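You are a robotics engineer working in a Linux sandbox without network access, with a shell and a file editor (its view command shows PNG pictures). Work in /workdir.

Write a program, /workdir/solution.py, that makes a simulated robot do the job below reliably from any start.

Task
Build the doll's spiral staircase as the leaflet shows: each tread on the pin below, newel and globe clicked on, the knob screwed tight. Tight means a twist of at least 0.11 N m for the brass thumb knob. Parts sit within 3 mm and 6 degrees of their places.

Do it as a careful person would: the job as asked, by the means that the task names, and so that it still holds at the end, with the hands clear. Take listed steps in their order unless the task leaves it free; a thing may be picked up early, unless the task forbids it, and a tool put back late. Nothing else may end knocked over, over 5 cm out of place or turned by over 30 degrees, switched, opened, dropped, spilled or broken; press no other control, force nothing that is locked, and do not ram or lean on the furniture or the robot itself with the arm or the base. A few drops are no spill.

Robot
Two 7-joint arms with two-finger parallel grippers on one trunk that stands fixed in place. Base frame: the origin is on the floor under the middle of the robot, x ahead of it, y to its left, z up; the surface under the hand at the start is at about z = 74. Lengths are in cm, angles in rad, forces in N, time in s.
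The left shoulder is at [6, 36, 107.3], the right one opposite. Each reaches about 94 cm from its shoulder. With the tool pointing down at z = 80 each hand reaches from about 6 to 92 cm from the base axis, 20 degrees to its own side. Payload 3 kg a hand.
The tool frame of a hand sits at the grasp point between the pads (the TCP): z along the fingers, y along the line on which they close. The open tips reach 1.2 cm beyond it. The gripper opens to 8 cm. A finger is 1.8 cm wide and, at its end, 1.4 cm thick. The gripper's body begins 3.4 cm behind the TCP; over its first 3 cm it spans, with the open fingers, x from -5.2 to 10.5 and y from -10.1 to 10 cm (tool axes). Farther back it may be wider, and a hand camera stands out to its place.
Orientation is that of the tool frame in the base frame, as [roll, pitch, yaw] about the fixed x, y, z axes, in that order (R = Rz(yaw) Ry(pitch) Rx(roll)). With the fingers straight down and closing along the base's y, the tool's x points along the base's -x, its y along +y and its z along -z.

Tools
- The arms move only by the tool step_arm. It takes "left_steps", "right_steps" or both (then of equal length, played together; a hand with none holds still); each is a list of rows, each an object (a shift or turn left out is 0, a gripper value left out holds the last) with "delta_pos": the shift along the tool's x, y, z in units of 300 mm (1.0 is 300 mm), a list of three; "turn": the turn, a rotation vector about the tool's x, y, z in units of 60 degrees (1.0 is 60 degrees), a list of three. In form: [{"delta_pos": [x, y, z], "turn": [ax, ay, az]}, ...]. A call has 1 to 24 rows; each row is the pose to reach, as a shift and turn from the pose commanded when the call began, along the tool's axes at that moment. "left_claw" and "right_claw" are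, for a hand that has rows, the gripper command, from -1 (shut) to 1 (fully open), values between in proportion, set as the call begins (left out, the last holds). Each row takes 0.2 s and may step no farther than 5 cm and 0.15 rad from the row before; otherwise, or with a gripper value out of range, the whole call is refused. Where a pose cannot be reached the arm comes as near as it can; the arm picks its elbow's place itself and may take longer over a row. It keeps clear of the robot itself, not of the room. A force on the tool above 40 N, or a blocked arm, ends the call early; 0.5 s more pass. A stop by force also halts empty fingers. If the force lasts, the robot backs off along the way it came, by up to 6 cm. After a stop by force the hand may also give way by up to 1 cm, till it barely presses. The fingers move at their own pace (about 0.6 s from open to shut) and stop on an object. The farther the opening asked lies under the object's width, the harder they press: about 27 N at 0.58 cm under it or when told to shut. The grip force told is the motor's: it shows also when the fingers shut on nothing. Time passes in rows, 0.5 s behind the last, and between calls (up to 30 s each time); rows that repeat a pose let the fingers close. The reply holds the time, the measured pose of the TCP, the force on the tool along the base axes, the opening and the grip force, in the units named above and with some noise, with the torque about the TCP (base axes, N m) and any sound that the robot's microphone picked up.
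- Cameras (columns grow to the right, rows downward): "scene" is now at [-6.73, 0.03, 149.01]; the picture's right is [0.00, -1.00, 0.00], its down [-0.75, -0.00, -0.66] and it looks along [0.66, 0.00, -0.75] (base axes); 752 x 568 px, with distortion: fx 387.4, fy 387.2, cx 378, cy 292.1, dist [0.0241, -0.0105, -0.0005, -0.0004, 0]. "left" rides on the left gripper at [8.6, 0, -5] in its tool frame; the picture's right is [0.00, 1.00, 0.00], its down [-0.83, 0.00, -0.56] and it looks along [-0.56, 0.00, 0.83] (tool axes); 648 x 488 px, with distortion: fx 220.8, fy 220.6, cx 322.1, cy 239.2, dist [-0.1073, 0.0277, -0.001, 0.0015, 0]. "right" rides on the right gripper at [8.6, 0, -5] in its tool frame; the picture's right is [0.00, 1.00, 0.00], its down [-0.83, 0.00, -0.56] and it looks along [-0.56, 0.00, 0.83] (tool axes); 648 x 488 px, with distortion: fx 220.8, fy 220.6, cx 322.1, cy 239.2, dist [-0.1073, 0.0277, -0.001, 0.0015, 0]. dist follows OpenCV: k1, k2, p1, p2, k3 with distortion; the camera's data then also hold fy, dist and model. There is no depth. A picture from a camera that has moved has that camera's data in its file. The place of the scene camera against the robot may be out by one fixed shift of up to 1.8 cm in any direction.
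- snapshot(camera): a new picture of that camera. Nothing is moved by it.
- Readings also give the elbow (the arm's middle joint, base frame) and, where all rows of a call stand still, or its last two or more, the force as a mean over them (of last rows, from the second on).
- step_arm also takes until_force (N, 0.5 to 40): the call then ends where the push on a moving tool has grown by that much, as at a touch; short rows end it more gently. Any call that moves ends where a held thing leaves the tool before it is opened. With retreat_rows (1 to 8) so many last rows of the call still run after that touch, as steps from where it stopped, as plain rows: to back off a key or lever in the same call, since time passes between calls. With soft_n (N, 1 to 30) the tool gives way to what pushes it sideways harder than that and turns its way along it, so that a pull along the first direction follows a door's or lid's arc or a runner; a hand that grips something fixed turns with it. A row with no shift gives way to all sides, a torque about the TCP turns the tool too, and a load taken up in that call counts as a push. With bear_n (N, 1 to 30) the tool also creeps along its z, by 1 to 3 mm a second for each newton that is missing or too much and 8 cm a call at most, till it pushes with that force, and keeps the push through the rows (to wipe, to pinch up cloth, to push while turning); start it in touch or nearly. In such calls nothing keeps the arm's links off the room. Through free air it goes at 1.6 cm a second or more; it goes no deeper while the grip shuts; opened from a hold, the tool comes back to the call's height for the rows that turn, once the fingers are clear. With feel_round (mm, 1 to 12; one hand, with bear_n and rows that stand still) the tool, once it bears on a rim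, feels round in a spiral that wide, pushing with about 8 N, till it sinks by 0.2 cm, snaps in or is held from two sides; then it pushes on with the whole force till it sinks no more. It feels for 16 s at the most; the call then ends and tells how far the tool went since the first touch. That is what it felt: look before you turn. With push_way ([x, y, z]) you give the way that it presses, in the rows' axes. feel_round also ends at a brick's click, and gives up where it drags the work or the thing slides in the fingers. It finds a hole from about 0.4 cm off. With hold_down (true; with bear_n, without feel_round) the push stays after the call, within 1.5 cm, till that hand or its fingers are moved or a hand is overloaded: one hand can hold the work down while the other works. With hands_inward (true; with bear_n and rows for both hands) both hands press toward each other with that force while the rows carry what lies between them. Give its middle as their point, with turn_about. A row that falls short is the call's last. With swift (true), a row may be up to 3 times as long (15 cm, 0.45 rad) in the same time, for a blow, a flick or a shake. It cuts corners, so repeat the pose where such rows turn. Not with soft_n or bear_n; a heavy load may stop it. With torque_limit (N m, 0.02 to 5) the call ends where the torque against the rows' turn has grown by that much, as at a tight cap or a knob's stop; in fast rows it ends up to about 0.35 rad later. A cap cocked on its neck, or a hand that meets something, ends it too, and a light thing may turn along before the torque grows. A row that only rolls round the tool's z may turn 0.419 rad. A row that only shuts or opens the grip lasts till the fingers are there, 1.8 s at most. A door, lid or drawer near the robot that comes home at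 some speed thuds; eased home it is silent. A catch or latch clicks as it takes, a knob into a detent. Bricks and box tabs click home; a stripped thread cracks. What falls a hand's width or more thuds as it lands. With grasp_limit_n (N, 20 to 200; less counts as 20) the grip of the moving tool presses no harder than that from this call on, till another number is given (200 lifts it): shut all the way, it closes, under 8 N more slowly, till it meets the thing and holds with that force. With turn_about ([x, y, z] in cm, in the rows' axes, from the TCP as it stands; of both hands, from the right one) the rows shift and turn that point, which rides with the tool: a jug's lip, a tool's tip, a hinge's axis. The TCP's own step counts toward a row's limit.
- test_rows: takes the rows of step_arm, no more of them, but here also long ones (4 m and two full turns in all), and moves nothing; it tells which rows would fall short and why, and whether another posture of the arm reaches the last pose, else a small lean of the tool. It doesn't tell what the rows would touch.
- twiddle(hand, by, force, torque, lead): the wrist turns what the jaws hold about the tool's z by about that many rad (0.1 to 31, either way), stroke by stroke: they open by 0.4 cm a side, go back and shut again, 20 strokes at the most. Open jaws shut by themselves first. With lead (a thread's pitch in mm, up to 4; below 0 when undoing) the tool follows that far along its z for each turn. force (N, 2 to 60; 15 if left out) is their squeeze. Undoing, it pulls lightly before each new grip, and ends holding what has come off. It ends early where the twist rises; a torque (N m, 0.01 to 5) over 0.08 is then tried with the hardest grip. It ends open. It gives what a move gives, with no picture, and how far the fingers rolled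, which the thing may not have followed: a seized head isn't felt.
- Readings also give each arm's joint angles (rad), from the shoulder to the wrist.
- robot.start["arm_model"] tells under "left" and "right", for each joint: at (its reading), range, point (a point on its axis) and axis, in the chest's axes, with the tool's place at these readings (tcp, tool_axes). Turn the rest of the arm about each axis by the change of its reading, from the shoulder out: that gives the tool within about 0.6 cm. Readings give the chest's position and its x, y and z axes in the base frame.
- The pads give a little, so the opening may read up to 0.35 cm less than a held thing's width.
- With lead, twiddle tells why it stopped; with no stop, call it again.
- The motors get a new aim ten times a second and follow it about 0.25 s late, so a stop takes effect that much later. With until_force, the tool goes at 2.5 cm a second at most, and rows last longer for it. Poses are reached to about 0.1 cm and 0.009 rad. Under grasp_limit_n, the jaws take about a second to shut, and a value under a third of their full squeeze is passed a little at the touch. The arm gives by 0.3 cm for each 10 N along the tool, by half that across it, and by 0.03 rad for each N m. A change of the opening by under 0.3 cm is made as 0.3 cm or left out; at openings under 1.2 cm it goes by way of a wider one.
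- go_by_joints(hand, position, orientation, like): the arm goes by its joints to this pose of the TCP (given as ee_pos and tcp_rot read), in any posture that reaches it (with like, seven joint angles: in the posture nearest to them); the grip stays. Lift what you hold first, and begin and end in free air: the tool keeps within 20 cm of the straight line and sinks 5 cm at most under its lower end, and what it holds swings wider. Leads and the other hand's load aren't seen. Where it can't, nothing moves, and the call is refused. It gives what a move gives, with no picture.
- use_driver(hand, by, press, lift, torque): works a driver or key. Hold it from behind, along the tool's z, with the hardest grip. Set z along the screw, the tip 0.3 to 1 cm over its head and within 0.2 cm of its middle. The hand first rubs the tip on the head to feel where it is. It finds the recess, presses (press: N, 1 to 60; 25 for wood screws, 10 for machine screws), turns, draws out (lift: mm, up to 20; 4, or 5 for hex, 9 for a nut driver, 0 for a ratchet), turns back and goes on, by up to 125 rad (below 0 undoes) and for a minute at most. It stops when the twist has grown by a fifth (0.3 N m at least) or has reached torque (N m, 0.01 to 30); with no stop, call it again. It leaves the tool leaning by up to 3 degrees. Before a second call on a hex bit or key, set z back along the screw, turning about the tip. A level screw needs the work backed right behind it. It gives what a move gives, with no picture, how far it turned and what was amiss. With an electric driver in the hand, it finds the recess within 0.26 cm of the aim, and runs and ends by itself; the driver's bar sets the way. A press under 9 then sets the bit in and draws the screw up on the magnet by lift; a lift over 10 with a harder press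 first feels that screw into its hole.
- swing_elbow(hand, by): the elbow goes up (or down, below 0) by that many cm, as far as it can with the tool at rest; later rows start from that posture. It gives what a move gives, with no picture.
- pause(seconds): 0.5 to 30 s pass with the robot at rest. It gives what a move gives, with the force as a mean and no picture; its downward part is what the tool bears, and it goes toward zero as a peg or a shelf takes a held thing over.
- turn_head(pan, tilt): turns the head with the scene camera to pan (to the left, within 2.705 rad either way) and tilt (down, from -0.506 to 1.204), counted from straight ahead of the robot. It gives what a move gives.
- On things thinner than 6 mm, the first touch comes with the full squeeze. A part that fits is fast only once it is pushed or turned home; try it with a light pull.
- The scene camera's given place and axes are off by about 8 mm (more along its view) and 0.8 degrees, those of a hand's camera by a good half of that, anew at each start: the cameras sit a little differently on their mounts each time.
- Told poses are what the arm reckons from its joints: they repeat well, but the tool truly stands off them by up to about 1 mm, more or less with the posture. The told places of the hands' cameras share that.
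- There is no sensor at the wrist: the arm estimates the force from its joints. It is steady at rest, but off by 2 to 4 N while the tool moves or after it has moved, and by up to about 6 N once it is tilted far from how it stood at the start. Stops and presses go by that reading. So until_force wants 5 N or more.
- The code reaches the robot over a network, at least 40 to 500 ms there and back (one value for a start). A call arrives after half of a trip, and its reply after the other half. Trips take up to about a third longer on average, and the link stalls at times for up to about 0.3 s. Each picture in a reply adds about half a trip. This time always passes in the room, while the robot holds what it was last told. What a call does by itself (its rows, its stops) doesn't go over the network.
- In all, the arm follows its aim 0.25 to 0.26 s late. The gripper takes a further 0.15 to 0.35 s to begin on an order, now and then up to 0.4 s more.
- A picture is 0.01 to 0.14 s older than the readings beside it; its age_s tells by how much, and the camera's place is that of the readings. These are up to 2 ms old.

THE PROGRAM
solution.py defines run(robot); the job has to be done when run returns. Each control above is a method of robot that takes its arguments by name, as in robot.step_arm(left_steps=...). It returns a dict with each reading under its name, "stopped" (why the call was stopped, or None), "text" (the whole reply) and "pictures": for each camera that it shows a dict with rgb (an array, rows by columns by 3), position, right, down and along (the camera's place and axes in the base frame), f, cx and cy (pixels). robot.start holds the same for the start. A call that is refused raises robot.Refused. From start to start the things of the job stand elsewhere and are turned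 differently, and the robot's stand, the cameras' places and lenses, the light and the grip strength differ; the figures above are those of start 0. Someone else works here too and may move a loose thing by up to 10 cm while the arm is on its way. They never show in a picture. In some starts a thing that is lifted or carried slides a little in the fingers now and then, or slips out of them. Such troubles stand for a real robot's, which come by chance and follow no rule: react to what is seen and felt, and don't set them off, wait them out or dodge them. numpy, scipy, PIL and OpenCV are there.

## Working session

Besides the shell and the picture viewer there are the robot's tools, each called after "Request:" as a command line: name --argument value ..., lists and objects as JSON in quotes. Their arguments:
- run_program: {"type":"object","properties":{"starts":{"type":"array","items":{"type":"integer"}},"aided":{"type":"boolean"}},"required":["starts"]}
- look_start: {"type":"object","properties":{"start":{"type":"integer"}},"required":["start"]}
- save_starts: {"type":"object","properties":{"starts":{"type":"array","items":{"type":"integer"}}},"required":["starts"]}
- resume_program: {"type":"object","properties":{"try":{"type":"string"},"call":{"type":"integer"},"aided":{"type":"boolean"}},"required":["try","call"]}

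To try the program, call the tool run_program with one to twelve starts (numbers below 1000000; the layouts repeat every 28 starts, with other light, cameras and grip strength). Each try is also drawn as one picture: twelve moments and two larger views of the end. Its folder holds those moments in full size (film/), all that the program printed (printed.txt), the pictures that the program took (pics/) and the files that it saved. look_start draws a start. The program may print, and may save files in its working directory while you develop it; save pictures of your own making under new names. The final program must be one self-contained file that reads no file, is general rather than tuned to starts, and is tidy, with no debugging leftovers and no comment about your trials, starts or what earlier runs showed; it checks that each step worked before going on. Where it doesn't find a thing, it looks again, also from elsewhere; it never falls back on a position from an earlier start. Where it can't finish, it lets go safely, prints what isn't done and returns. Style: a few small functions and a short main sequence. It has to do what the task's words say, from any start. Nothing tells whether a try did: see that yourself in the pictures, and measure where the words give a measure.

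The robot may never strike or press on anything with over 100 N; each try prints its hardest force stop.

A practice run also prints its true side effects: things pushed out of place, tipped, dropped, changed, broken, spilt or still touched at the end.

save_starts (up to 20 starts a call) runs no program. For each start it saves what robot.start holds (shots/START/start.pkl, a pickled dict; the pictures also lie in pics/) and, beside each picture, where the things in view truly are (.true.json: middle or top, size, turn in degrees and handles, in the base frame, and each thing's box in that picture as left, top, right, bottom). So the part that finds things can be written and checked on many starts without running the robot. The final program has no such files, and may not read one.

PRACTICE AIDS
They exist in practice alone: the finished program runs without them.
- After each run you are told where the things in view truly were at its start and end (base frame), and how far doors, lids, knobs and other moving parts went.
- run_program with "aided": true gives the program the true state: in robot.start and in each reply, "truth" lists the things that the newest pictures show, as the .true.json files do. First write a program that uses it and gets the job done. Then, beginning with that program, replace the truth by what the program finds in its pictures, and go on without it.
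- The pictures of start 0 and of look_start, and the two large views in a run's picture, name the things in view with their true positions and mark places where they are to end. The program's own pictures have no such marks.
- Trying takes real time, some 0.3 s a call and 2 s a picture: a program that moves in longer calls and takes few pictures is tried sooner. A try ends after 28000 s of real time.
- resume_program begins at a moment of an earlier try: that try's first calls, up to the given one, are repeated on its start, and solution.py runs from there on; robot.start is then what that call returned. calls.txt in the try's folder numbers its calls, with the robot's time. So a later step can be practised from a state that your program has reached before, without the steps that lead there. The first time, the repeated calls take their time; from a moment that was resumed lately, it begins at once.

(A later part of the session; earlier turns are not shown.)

View /tmp/a.png

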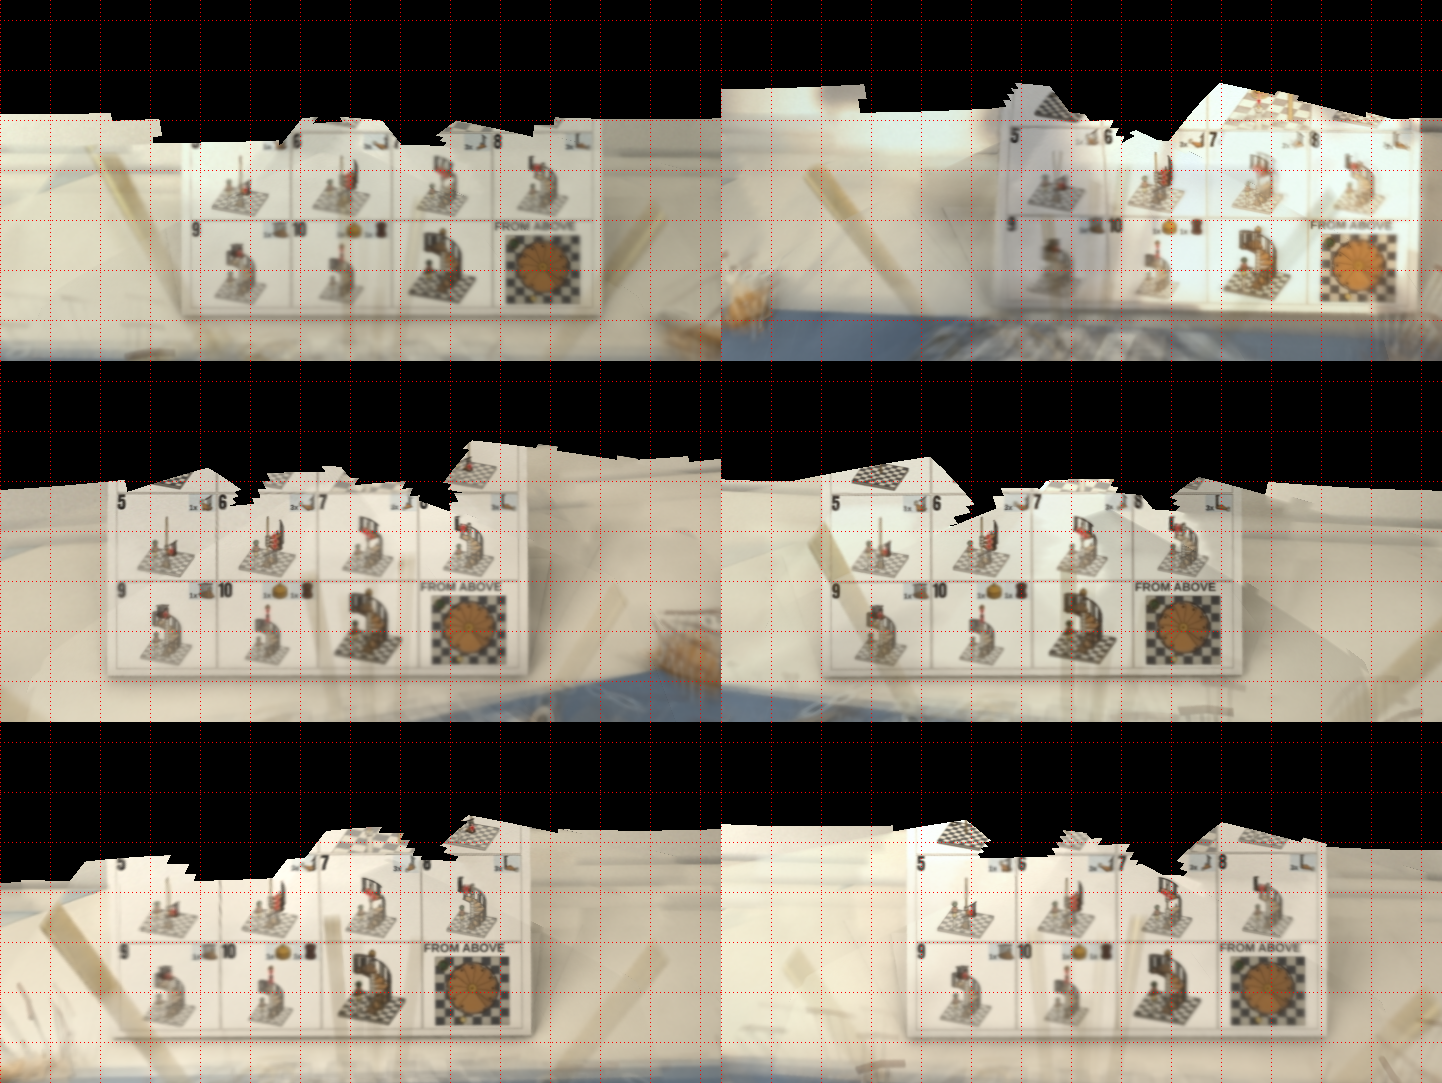

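```bash
cd /workdir; wc -l src/*; cat src/p7_room.py; cat /tmp/l4.py
```

```text
   99 src/p1_geometry.py
   73 src/p2_view.py
  115 src/p3_floor.py
  122 src/p4_models.py
  134 src/p5_fit.py
  186 src/p6_arm.py
  239 src/p7_room.py
  229 src/p7s_search.py
  275 src/p8_plan.py
  359 src/p9_hands.py
 1831 total


# ---------------------------------------------------------------- room to move

TABLE_Z, MAT_HEIGHT = 74.0, 0.9
MAT = np.array([(-21.2, -38.8), (10.1, 38.8)])
# Middle and half size, in the tool's frame, of the gripper's body, its camera and the wrist.
BODY = [((0, 0, -7.2), (2.0, 10.2, 3.8)), ((0, 0, -9.5), (3.2, 10.2, 1.5)), ((-4.0, 0, -6.6), (1.3, 1.6, 1.8)),
        ((6.4, 0, -6.8), (4.4, 2.0, 2.2)), ((0, 0, -20), (4.6, 4.6, 9)), ((0, -6.5, -14), (3.5, 3.2, 3))]
LINK_RADIUS = 6.0


class Thing:
    """A part, and where it is thought to be."""

    def __init__(self, model, at, placed=False):
        self.model, self.pose, self.placed = model, at, placed

    @property
    def cloud(self):
        return carry(self.pose, self.model.cloud)

    @property
    def middle(self):
        return carry(self.pose, self.model.middle)


def box_corners(boxes):
    signs = np.array(list(itertools.product((-1, 1), repeat=3)))
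    return np.concatenate([np.array(middle) + signs * half for middle, half in boxes])


def box_gaps(tools, boxes, points):
    """For each tool pose, the least distance between boxes that ride on it and some points."""
    middles, halves = np.float32(boxes).transpose(1, 0, 2)
    gaps = []
    for at in tools:
        local = np.float32((points - at[:3, 3]) @ at[:3, :3])
        x, y, z = local.T
        local = local[(np.abs(x - 2.7) < 11.2) & (np.abs(y) < 13.3) & (z < 4.3), None]
        outside = np.maximum(np.abs(local - middles) - halves, 0)
        gaps.append(np.sqrt(np.einsum("ijk,ijk->ij", outside, outside).min(initial=9)))
    return np.array(gaps)


def ride(tools, points):
    """Points of the tool's frame, for each of several tool poses."""
    return points @ tools[:, :3, :3].transpose(0, 2, 1) + tools[:, None, :3, 3]


class Room:
    """The robot, the base of the staircase and the parts around it."""

    def __init__(self, robot):
        self.robot = robot
        self.arms = [Arm(robot, hand) for hand in HANDS]
        self.arms[0].other, self.arms[1].other = self.arms[::-1]
        self.floor, self.things, self.finished = None, [], []
        # Spots on the mat that are not flat.
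        self.pegs = np.zeros((0, 3))
        # Scores of grasps worked out so far, and the grasps that have failed in the present step.
        self.known, self.setbacks = {}, []

    def on_floor(self, point):
        return self.floor @ shift(*point)

    def track_floor(self, views, guess=None):
        """Follows the floor, which is loose, with all that is built on it; gives the change."""
        floor = floor_near(views, self.floor if guess is None else guess)
        change = np.eye(4) if floor is None else floor @ inverse(self.floor)
        self.floor = change @ self.floor
        for thing in self.things:
            thing.pose = change @ thing.pose if thing.placed else thing.pose
        return change

    def among(self, things):
        """The same room with other parts in it."""
        room = copy.copy(self)
        room.things = list(things)
        return room

    def level(self, points):
        """The height of the table, the mat or the floor under some points."""
        flat = carry(inverse(self.floor), points)[..., :2]
        on_mat = np.all((flat > MAT[0]) & (flat < MAT[1]), -1)
        below = np.where(chequer(flat) != 0, 0, FLOOR_HEIGHT - MAT_HEIGHT * on_mat)
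        return self.floor[2, 3] - below

    def wall_gaps(self, points):
        """How far points are from the leaflet behind the floor, the back shelf and the side wall."""
        x, y, z = np.moveaxis(carry(inverse(self.floor), points), -1, 0)
        leaflet = np.maximum.reduce([(12.5 + 0.42 * z - x) * 0.92, np.abs(y) - 26, z - 27.5])
        return np.minimum.reduce([leaflet, 32 - x, y + 68])

    def lacks(self, model):
        return KIT[model] - sum(thing.model is model for thing in self.things)

    def admit(self, thing):
        """Adds a part that was found, unless the kit has no more of them or its room is taken."""
        shared = [np.mean(cKDTree(other.cloud).query(thing.cloud)[0] < 0.45) for other in self.things]
        if self.lacks(thing.model) and max(shared, default=0) < 0.2:
            self.things.append(thing)

    def fixtures(self):
        """Points on the rod, the ring and the floor's rim."""
        along = np.linspace(-4, 4, 25)
        rim = np.array([point for a in along for b in (-4, 4) for point in ((a, b, 0), (b, a, 0))]) * [*SQUARE, 0]
        return carry(self.floor, np.concatenate([rim, ROD.cloud + ROD_FOOT, RING.cloud + RING_FOOT]))

    def obstacles(self, arm, skip):
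        """Points on the base, the parked other hand and all parts but one."""
        clouds = [self.fixtures(), carry(self.parking(arm.other), box_corners(BODY))]
        return np.concatenate(clouds + [thing.cloud for thing in self.things if thing is not skip])

    def threaded(self, at):
        """How far down the rod a part at some pose is; 0 if it is not on it."""
        x, y, z = (inverse(self.on_floor(ROD_FOOT)) @ at)[:3, 3]
        return max(ROD_LENGTH - z, 0) * (np.hypot(x, y) < 0.7)

    def shoulder_gaps(self, points):
        """How far points are from the foot and the shoulder of either arm."""
        distance = np.min([np.linalg.norm((points - arm.pivots[0])[..., :2], axis=-1) for arm in self.arms], 0)
        return distance - np.interp(points[..., 2] - self.arms[0].pivots[0, 2], (-20, -8, 12, 30), (10, 15, 15, 10))

    def margins(self, arm, tools, opening, grasped=None, with_load=True, joints=None):
        """The gap round an arm and its reach to spare at tool poses; the fingers may be near a part to be grasped."""
        tools, fingers = np.array(tools), finger_boxes(opening)
        points = self.obstacles(arm, arm.load)
        links, spare = arm.limbs(arm.postures(tools) if joints is None else joints, tools)
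        tips, body = ride(tools, box_corners(fingers)), ride(tools, box_corners(BODY))
        tree = cKDTree(points)
        gaps = [box_gaps(tools, BODY + fingers, points), self.shoulder_gaps(body).min(1),
                8 * (tips[..., 2] - self.level(tips) - 0.05).min(1), (body[..., 2] - self.level(body)).min(1),
                self.wall_gaps(np.concatenate([tips, body], 1)).min(1),
                np.minimum(self.wall_gaps(links), tree.query(links, distance_upper_bound=12)[0]).min(1) - LINK_RADIUS]
        if arm.load and with_load:
            load = ride(tools @ arm.held, arm.load.model.cloud)
            gaps += [self.wall_gaps(load).min(1), tree.query(load, distance_upper_bound=4)[0].min(1)]
        if grasped:
            gaps.append(3 * box_gaps(tools, BODY + fingers, grasped.cloud))
        return np.minimum.reduce(gaps), spare

    def reach(self, arm, goal):
        """Takes a hand to a goal, and tells if there was a clear way."""
        return Trip(self, arm, goal).go()

    def travel(self, arm, goal):
        if not self.reach(arm, goal):
            raise Trouble(f"no clear way for the {arm.hand} arm")

    def parking(self, arm):
        return tool((68, self.floor[1, 3] + 46 * arm.side, TABLE_Z + 34), 180)

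    def is_parked(self, arm):
        return apart(arm.pose, self.parking(arm))[0] < 1

    def park(self, arm):
        """Takes a hand out of the way, to its own side; if need be the robot finds the way itself."""
        goal = self.parking(arm)
        if not (self.is_parked(arm) or self.reach(arm, goal)):
            arm.glide(moved(arm.pose, 8 * UP), 1.0, until_force=10)
            if not arm.swing(goal, arm.postures(goal)[0]):
                raise Trouble(f"the {arm.hand} arm cannot get out of the way")


class Trip:
    """A move through free air that ends in the posture with which the goal was planned."""

    def __init__(self, room, arm, goal):
        self.room, self.arm, self.goal = room, arm, goal
        self.posture, self.ends = arm.postures(goal)[0], np.array([arm.pose, goal])
        margins = np.array(room.margins(arm, self.ends, arm.opening, joints=np.array([arm.joints, self.posture])))
        self.end_margins = np.minimum(0.7 * margins, margins - 0.1)

    def is_clear(self, tools, joints):
        """Whether the arm keeps a gap and some reach to spare; less will do near an end that is itself tight."""
        away = np.linalg.norm(tools[:, None, :2, 3] - self.ends[:, :2, 3], axis=2)
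        wanted = np.minimum((self.end_margins[:, None] + 0.15 * away).min(2), [[2.0], [0.2]])
        return np.all(np.array(self.room.margins(self.arm, tools, self.arm.opening, joints=joints)) > wanted)

    def straight(self, joints, start, end):
        """The posture at the end of a straight move, if that is clear."""
        distance, angle = apart(start, end)
        if max(distance, angle) < 0.2:
            return joints
        path = np.array(line(start, end, np.linspace(0, 1, int(distance / 2.5 + angle / 12) + 3)[1:]))
        trail = self.arm.track(joints, path)
        return trail[-1] if self.is_clear(path, trail) else None

    def suits(self, joints, wanted):
        """Whether a posture is near enough to another; with the upper arm upright, joints 1 and 3 act as one."""
        if joints is None:
            return False
        off = joints - wanted
        off[[0, 2]] = off[0] + off[2], off[0] * np.sin(wanted[1])
        return np.abs(off).max() < 0.15 + 0.1 * np.clip(self.end_margins[0, 1], 0, 2)

    def swings(self, joints, wanted):
        """Postures a short swing apart that lead to another without sagging; none if that way is not clear."""
        arm = self.arm
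        stops = np.linspace(joints, wanted, int(np.abs(wanted - joints).max() / 1.3) + 2)
        tools = arm.forward(stops)[0]
        tools[:, 2, 3] = np.maximum(tools[:, 2, 3], np.linspace(*tools[[0, -1], 2, 3], len(stops)))
        stops = np.array([arm.track(stop, [at, at])[-1] for stop, at in zip(stops, tools)])
        trail = np.concatenate([np.linspace(a, b, int(np.abs(b - a).sum() / 0.2) + 3)[1:]
                                for a, b in zip(stops, stops[1:])])
        return stops[1:] if self.is_clear(arm.forward(trail)[0], trail) else stops[:0]

    def crossings(self):
        """Poses over the hand and over the goal between which to cross, the low and direct ones first."""
        arm, goal = self.arm, self.goal
        hanging = 1 + goal[2, 3] - carry(goal @ arm.held, arm.load.model.cloud)[:, 2].min() if arm.load else 3.0
        home = arm.pivots[0] + [45, 0, 0]
        for height in np.arange(max(self.ends[:, 2, 3].min(), TABLE_Z + 10 + hanging), TABLE_Z + 50, 4):
            for pull in (0, 0.2, 0.6):
                yield [moved(end, pull * (home - end[:3, 3]) * [1, 1, 0] + max(height - end[2, 3], 0) * UP)
                       for end in (arm.pose, goal)]

    def go(self):
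        """Moves straight, or else up, across and down; across by the joints where a line would wind the arm."""
        arm, goal = self.arm, self.goal
        if self.suits(self.straight(arm.joints, arm.pose, goal), self.posture):
            arm.run(goal)
            return True
        for over_hand, over_goal in self.crossings():
            risen = self.straight(arm.joints, arm.pose, over_hand)
            poised = None if risen is None else self.straight(self.posture, goal, over_goal)
            if poised is None:
                continue
            if self.suits(self.straight(risen, over_hand, over_goal), poised):
                arm.run(over_hand, over_goal, goal)
                return True
            stops = self.swings(risen, poised)
            if len(stops):
                arm.run(over_hand)
                if all(map(arm.swing, [*arm.forward(stops)[0][:-1], over_goal], stops)):
                    arm.run(goal)
                    return True
        return False
import sys;sys.path.insert(0,'/workdir/dev')
from fp import *
from scipy.optimize import minimize
def unhidden(view):
    rows, cols = view.rgb.shape[:2]
    coarse = np.mgrid[4:cols:8, 4:rows:8].T
    clear = in_sight(view, view.eye + 30 * view.rays(coarse)).reshape(coarse.shape[:2])
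    return cv2.resize(cv2.erode(np.float32(clear), None), (cols, rows))
def prep(v):
    g=np.log(v.rgb.mean(2)+20)
    return np.tanh(5*(cv2.GaussianBlur(g,(0,0),1.5)-cv2.GaussianBlur(g,(0,0),5)))*unhidden(v)
rows=[]
for run in sys.argv[1:]:
    room,V=surveyed(run);t0=time.time();C=[prep(v) for v in V]
    def face(x,yaw,ln=23): return room.floor@shift(x,0,-2.3)@about('z',yaw)@about('y',ln-90)@shift(x=14)
    def agree(x,yaw,ln=23):
        F=np.array([plan_view(v,c,face(x,yaw,ln),(13,36),.5) for v,c in zip(V,C)])
        return (F.sum(0)**2-(F**2).sum(0)).sum()
    G=[(agree(x,yaw),x,yaw) for x in np.arange(11,21,.7) for yaw in range(-14,15,2)]
    s,x,yaw=max(G);t1=time.time()-t0
    r=minimize(lambda p:-agree(*p),[x,yaw,23],method='Nelder-Mead',options=dict(xatol=.05,fatol=5,initial_simplex=np.array([x,yaw,23])+np.r_[np.zeros((1,3)),np.diag([.4,1,2])]))
    print(run,round(s),round(np.median([g[0] for g in G])),round(x,1),yaw,'->',round(-r.fun),r.x.round(1),'%.1fs'%t1,flush=True)
    U=[unhidden(v) for v in V];f=face(*r.x)
    W=np.array([plan_view(v,u,f,(18,36),.1)/np.sum((v.eye-f[:3,3])**2)**2 for v,u in zip(V,U)])
    I=np.array([plan_view(v,v.smooth,f,(18,36),.1) for v in V])
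    im=np.uint8(np.clip((I*W[...,None]).sum(0)/(W.sum(0)[...,None]+1e-12),0,255))[::-1,::-1].copy()
    im[::4,::50]=(255,0,0);im[20::50,::4]=(255,0,0);rows.append(im)
rows+=[0*rows[0]]*(-len(rows)%2)
cv2.imwrite('/tmp/a.png',np.vstack([np.hstack(rows[i:i+2]) for i in range(0,len(rows),2)])[...,::-1])
```

```bash
cd /workdir; cat src/p7s_search.py; cat src/p2_view.py
```

```text
# ---------------------------------------------------------------- finding the loose parts

CELL, LAYER, LAYERS, BORDER = 0.3, 0.5, 14, 22
SEARCHED = ((-26, 22), (-54, 54))
LEVEL = ((0.4, 0.4, 0.05), (FIXED, FIXED, 0.15))
KIT = {LANDING: 1, TREAD: 11, TOPIARY: 1, NEWEL: 1, KNOB: 1, GLOBE: 1, COLLAR: 1}
LEANS = {TOPIARY: (0, 90), NEWEL: (0, 90), KNOB: (0, 40, 90, 135), GLOBE: (0,), COLLAR: (0, 45, 90)}


def attitudes(model):
    """The ways in which a part can rest, with its middle over the origin."""
    if model.round:
        rests = [about("y", angle) for angle in LEANS[model]]
    else:
        hull, downs = ConvexHull(model.points).equations, [-UP]
        depths = -(hull[:, :3] @ model.cloud.mean(0) + hull[:, 3])
        for normal, depth in zip(hull[:, :3], depths):
            if depth <= depths[hull[:, :3] @ normal > 0.95].min() and max(downs @ normal) < 0.95:
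                downs.append(normal)
        rests = [pose(axes=turn_onto(down, -UP)) for down in downs]
    for rest in rests:
        rest = moved(rest, -np.r_[carry(rest, model.middle)[:2], carry(rest, model.points)[:, 2].min()])
        for angle in range(0, 360, 15 if not model.round else 30 if lean(rest) > 1 else 360):
            yield about("z", angle) @ rest


def colour_volume(room, views):
    """Layers of cells over the ground, and for each colour how much each cell looks like it."""
    x, y = np.meshgrid(*(np.arange(*span, CELL) for span in SEARCHED), indexing="ij")
    ground = carry(room.floor, np.stack([x, y, 0 * x], -1))
    ground[..., 2] = room.level(ground)
    cells = np.concatenate([ground + (layer + 0.5) * LAYER * UP for layer in range(LAYERS)])
    sums, total = dict.fromkeys(COLOURS, 0.0), 1e-5
    for view in views:
        rows, cols = view.rgb.shape[:2]
        coarse = np.mgrid[4:cols:8, 4:rows:8].T
        clear = in_sight(view, view.eye + 30 * view.rays(coarse)).reshape(coarse.shape[:2])
        clear = cv2.resize(cv2.erode(np.float32(clear), None), (cols, rows))
        pixels = view.project(cells)
        weight = sample(clear, pixels) / np.float32(np.sum((cells - view.eye) ** 2, -1))
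        total = total + weight
        sums = {colour: sums[colour] + weight * sample(likeness(view.smooth, colour), pixels) for colour in COLOURS}
    volume = {colour: (sums[colour] / total).reshape(LAYERS, *x.shape) for colour in COLOURS}
    # Beside the mat a part may also stick out at the mat's height.
    beside = ground[..., 2] < ground[..., 2].min() + 0.1
    for values in volume.values():
        values[:-2] = np.maximum(values[:-2], values[2:] * beside)
    return cells.reshape(LAYERS, *ground.shape), volume


def resemblance(volume, model, attitude):
    """For each ground cell, how much more of the part's colours show within it than around it."""
    scores, shares = [], []
    for colour, inner in model.bulk.items():
        inner = carry(attitude, inner)
        around = (inner[:, None] + polar(0.9, np.arange(0, 360, 45))).reshape(-1, 3)
        around = thinned(around[cKDTree(inner[:, :2]).query(around[:, :2])[0] > 0.75], 0.9)
        rows, cols = np.array(volume[colour].shape[1:]) - 2 * BORDER
        means = []
        for points in (inner, around):
            layers = np.clip(points[:, 2] // LAYER, 0, LAYERS - 1).astype(int)
            corners = np.clip(np.rint(points[:, :2] / CELL).astype(int) + BORDER, 0, 2 * BORDER)
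            means.append(sum(volume[colour][layer, row:row + rows, col:col + cols]
                             for layer, (row, col) in zip(layers, corners)) / len(points))
        scores.append(means[0] - means[1])
        shares.append(len(inner))
    return np.average(scores, 0, shares)


def grounded(room, model, at):
    """A pose set down on the ground and, where it overhangs a step, also tipped over that."""
    cloud = carry(at, model.cloud)
    foot = cloud[cloud[:, 2] < cloud[:, 2].min() + 0.3]
    centre, levels = foot.mean(0), room.level(foot)
    slope = np.linalg.lstsq((foot - centre)[:, :2], levels - levels.mean(), rcond=0.1)[0]
    for tip in [np.zeros(3), np.cross([*slope, 0], UP)][:1 + (np.ptp(levels) > 0)]:
        tipped = pose(centre, turn(tip)) @ pose(-centre) @ at
        cloud = carry(tipped, model.cloud)
        yield moved(tipped, (room.level(cloud) - cloud[:, 2]).max() * UP)


def candidates(room, ground, volume, model, rests):
    """Likely spots for a part, the likeliest first, each with its score and some rough poses."""
    scores = np.float32([resemblance(volume, model, rest) for rest in rests])
    best = scores.max(0) * (room.wall_gaps(ground) > 0)
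    leans = np.round([lean(rest) for rest in rests])
    while best.max() > 0.1:
        distance = np.linalg.norm(ground - ground[np.unravel_index(best.argmax(), best.shape)], axis=2)
        near = distance < 2.6
        local = scores[:, near]
        ranked = np.argsort(-local.max(1))[:len(rests) if model.round else 16]
        chosen = [k for angle in np.unique(leans) for k in ranked[leans[ranked] == angle][:4]]
        rough = [pose(ground[near][local[k].argmax()], room.floor[:3, :3]) @ rests[k] for k in chosen]
        yield best.max(), [at for guess in rough for at in grounded(room, model, guess)]
        best[distance < (2.6 if model.round else 4.5)] = 0


def best_of(views, model, guesses, reaches):
    return max([fit(views, model, guess, (0.8, 0.3), reaches) for guess in guesses], key=lambda found: found[1])


def best_attitude(views, model, at):
    """Which way a small part lies. Its outline hardly tells, so each edge of a hole or a tip counts."""
    def evidence(weights):
        return np.sum(weights - 0.3)

    centre = model.cloud.mean(0)
    turns = [about("z", facing) @ about("y", angle) for angle in range(0, 181, 30)
             for facing in range(0, 360, 30 if angle % 180 else 360)]
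    found = [fit(views, model, pose(carry(at, centre)) @ turned @ pose(-centre), (0.5, 0.3 if lean(turned) else FIXED),
                 (6, 4, 3, 2), evidence) for turned in turns]
    best, _ = max(found, key=lambda entry: entry[1] + 4 * len(views) * (lean(entry[0]) < 1))
    # The collar is alike at both ends, and the globe cannot rest on its top.
    if model is COLLAR and best[:3, 2] @ (UP + at[:3, 2]) < 0 or model is GLOBE and lean(best) > 120:
        best = best @ pose(2 * model.middle) @ about("x", 180)
    return pose(best[:3, 3], turn_onto(at[:3, 2], best[:3, 2]) @ at[:3, :3])


def best_fit(room, views, model, guesses):
    """The best outline fit from several rough poses; a part that stands flat is set level."""
    middle = carry(guesses[0], model.middle[None])
    views = [view for view in views if in_sight(view, middle)[0]]
    views = sorted(views, key=lambda view: np.linalg.norm(view.eye - middle))[:7]
    at, quality = best_of(views[:4], model, guesses, WIDE[1:5])
    if model in SMALL and quality > GOOD_FIT / 2:
        at = best_attitude(views[:5], model, at)
    # The balusters can also match one place too far round.
    angles = (0,) if model.round else (-7, 0, 7)
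    at, quality = best_of(views, model, [at @ about("z", angle) for angle in angles], WIDE[2:])
    flat, *overhanging = grounded(room, model, pose(at[:3, 3]) @ about("z", heading(at)))
    if lean(at) < (5 if overhanging else 20) and apart(at, flat)[0] < 0.6:
        return fit(views, model, flat, LEVEL, WIDE[2:])
    return at, quality


def find_parts(room, views):
    """Adds to the room's things the parts of the kit that it lacks, as far as the views show them."""
    cells, colours = colour_volume(room, views)
    for fallen in (False, False, True):
        known = np.concatenate([room.fixtures()] + [thing.cloud for thing in room.things])
        free = cKDTree(known).query(cells, distance_upper_bound=1.2)[0] > 1.2
        volume = {colour: np.pad(values * free, [(0, 0)] + [(BORDER, BORDER)] * 2, "edge") for colour, values in colours.items()}
        offers = []
        for model in filter(room.lacks, KIT):
            rests = [rest for rest in attitudes(model) if fallen or model.round or lean(rest) < 1]
            spots = candidates(room, cells[0] - LAYER / 2 * UP, volume, model, rests)
            for score, guesses in itertools.islice(spots, room.lacks(model) + 3):
                at, quality = best_fit(room, views, model, guesses)
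                offers += [(quality + score / 2, Thing(model, at))] * int(quality > GOOD_FIT)
        for _, thing in sorted(offers, key=lambda offer: -offer[0]):
            room.admit(thing)


# Where the hand cameras look from, in the floor's frame and mirrored for the right hand: x, y, z, facing, tilt.
LOOKOUTS = [(-25, 38, 24, 180, 0), (-12, 38, 24, 180, 0), (-2, 32, 24, 180, 0), (-12, 19, 24, 180, 0),
            (-25, 19, 24, 180, 0), (-28, 2, 22, 180, 0), (-18, 4, 21, 170, 0), (-18, 0, 34, 180, 25),
            (-6, 18, 34, 110, 30), (-2, 21, 21, 95, 5)]
MORE_LOOKOUTS = [(-30, 48, 22, 170, 10), (-16, 50, 22, 170, 10), (-3, 46, 22, 170, 0), (2, 36, 22, 110, 15),
                 (-14, 30, 22, 150, 25), (-22, 26, 20, 120, 25), (-24, 8, 19, 180, 20), (-8, 10, 34, 180, 15)]


def survey(room, lookouts):
    """Pictures from those lookouts that each hand can reach."""
    views = []
    for arm in room.arms:
        room.park(arm.other)
        arm.grip(8)
        for x, y, z, facing, tilt in lookouts:
            goal = room.floor @ tool((x, arm.side * y, z), arm.side * facing, tilt) @ shift(*-CAMERA)
            if np.min(room.margins(arm, [goal], 8)) > 2.5 and room.reach(arm, goal):
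                views.append(arm.view())
    return views


def take_stock(room, views, place=None):
    """Finds all the loose parts anew; one may be on its way into a place."""
    for more in ([], MORE_LOOKOUTS):
        views = views + survey(room, more) if more else views
        room.things = [thing for thing in room.things if thing.placed]
        if place:
            at, quality = best_fit(room, views, place.model, place.on_the_way())
            if quality > GOOD_FIT + 0.05 and np.linalg.norm((at - place.pose)[:2, 3]) < 0.6:
                room.admit(Thing(place.model, at))
        find_parts(room, views)
        if not any(map(room.lacks, KIT)):
            break


def look_again(room, place):
    """Finds the floor and the loose parts anew."""
    views = survey(room, LOOKOUTS)
    if floor_near(views, room.floor) is None:
        room.track_floor(views, max((spot_floor(view, TABLE_Z) for view in views), key=lambda found: found[0])[1])
    room.track_floor(views)
    take_stock(room, views, place)


def find_floor(room):
    """Draws the hands back and finds the floor roughly, turning the head if need be."""
    for arm in room.arms:
        raised = moved(arm.pose, max(TABLE_Z + 34 - arm.pose[2, 3], 0) * UP)
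        arm.run(raised, tool((52, 42 * arm.side, TABLE_Z + 34), 180))
    for pan in (0.0, 0.5, -0.5):
        room.robot.turn_head(pan=pan, tilt=0.85)
        score, floor = spot_floor(View(room.robot.snapshot(camera="scene")["pictures"]["scene"]), TABLE_Z)
        if score > 0.3:
            return floor
    raise Trouble("the chequered floor is not in sight")


def get_bearings(room):
    """Finds the floor, calibrates the hand cameras on it and finds the parts."""
    room.floor = find_floor(room)
    views = survey(room, LOOKOUTS)
    try:
        room.floor, mounts = calibrate(views, TABLE_Z)
    except Trouble:
        views += survey(room, MORE_LOOKOUTS)
        room.floor, mounts = calibrate(views, TABLE_Z)
    for arm in room.arms:
        own = [view for view in views if view.hand == arm.hand]
        arm.mount, arm.cast = mounts[arm.hand], colour_cast(own, room.floor)
        for view in own:
            view.balance(arm.cast)
    take_stock(room, views)
    # The newel comes standing on a peg.
    room.pegs = np.reshape([thing.pose[:3, 3] for thing in room.things if thing.model is NEWEL], (-1, 3))


# ---------------------------------------------------------------- pictures

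CAMERA = np.array([8.6, 0, -5])


class View:
    """A picture, its camera and the pose of the hand that took it."""

    def __init__(self, picture, hand=None, tool_pose=None, opening=8.0):
        self.rgb = np.asarray(picture["rgb"], np.float32)
        self.hand, self.tool, self.opening = hand, tool_pose, opening
        self.focus = np.array([picture["f"], picture.get("fy", picture["f"])])
        self.centre = np.array([picture["cx"], picture["cy"]])
        self.dist = np.array(picture.get("dist", np.zeros(5)), float)
        u, _, vt = np.linalg.svd(np.c_[picture["right"], picture["down"], picture["along"]])
        self.told = self.camera = pose(carry(tool_pose, CAMERA) if hand else picture["position"], u @ vt)

    def correct(self, mount):
        """Applies the error of the camera's mount: a shift and a turn."""
        self.camera = self.told @ pose(mount[:3], turn(mount[3:]))
        return self

    def balance(self, cast):
        """Takes the camera's colour cast out of a lightly smoothed copy."""
        self.smooth = cv2.GaussianBlur(self.rgb / np.float32(cast), (0, 0), 0.6)
        return self

    def from_tool(self, frame=np.eye(4)):
        """The same view in a frame that rides on its tool, where a held part stands still."""
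        view = copy.copy(self)
        view.camera, view.tool = inverse(self.tool @ frame) @ self.camera, inverse(frame)
        return view

    @property
    def eye(self):
        return self.camera[:3, 3]

    def project(self, points):
        local = (np.asarray(points, float) - self.eye) @ self.camera[:3, :3]
        depth = np.maximum(local[..., 2], 0.3)
        x, y = np.clip(local[..., 0] / depth, -3, 3), np.clip(local[..., 1] / depth, -3, 3)
        k1, k2, p1, p2, k3 = self.dist
        r = x * x + y * y
        gain = 1 + r * (k1 + r * (k2 + r * k3))
        bent = (x * gain + 2 * p1 * x * y + p2 * (r + 2 * x * x),
                y * gain + 2 * p2 * x * y + p1 * (r + 2 * y * y))
        return np.stack(bent, -1) * self.focus + self.centre

    def rays(self, pixels):
        flat = ((np.asarray(pixels, float) - self.centre) / self.focus).reshape(-1, 1, 2)
        xy = cv2.undistortPointsIter(flat, np.eye(3), self.dist, None, None, (3, 30, 1e-9))
        return unit(np.c_[xy[:, 0], np.ones(len(xy))] @ self.camera[:3, :3].T)

    def on_level(self, pixels, z):
        rays = self.rays(pixels)
        return self.eye + rays * (z - self.eye[2]) / np.minimum(rays[:, 2:], -1e-3)

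    def inside(self, pixels, margin=0):
        size = np.array(self.rgb.shape[1::-1]) - 1
        return np.all((pixels >= margin) & (pixels <= size - margin), -1)


def sample(image, pixels):
    """Values of an image at a 2-d array of places; 0 outside it."""
    return cv2.remap(image, pixels.astype(np.float32), None, cv2.INTER_LINEAR)


def plan_view(view, image, frame, half, step):
    """An image laid flat on the x-y plane of a frame; rows run along its x."""
    x, y = np.meshgrid(*(np.arange(-h, h + step / 2, step) for h in half), indexing="ij")
    return sample(image, view.project(carry(frame, np.stack([x, y, 0 * x], -1))))
```

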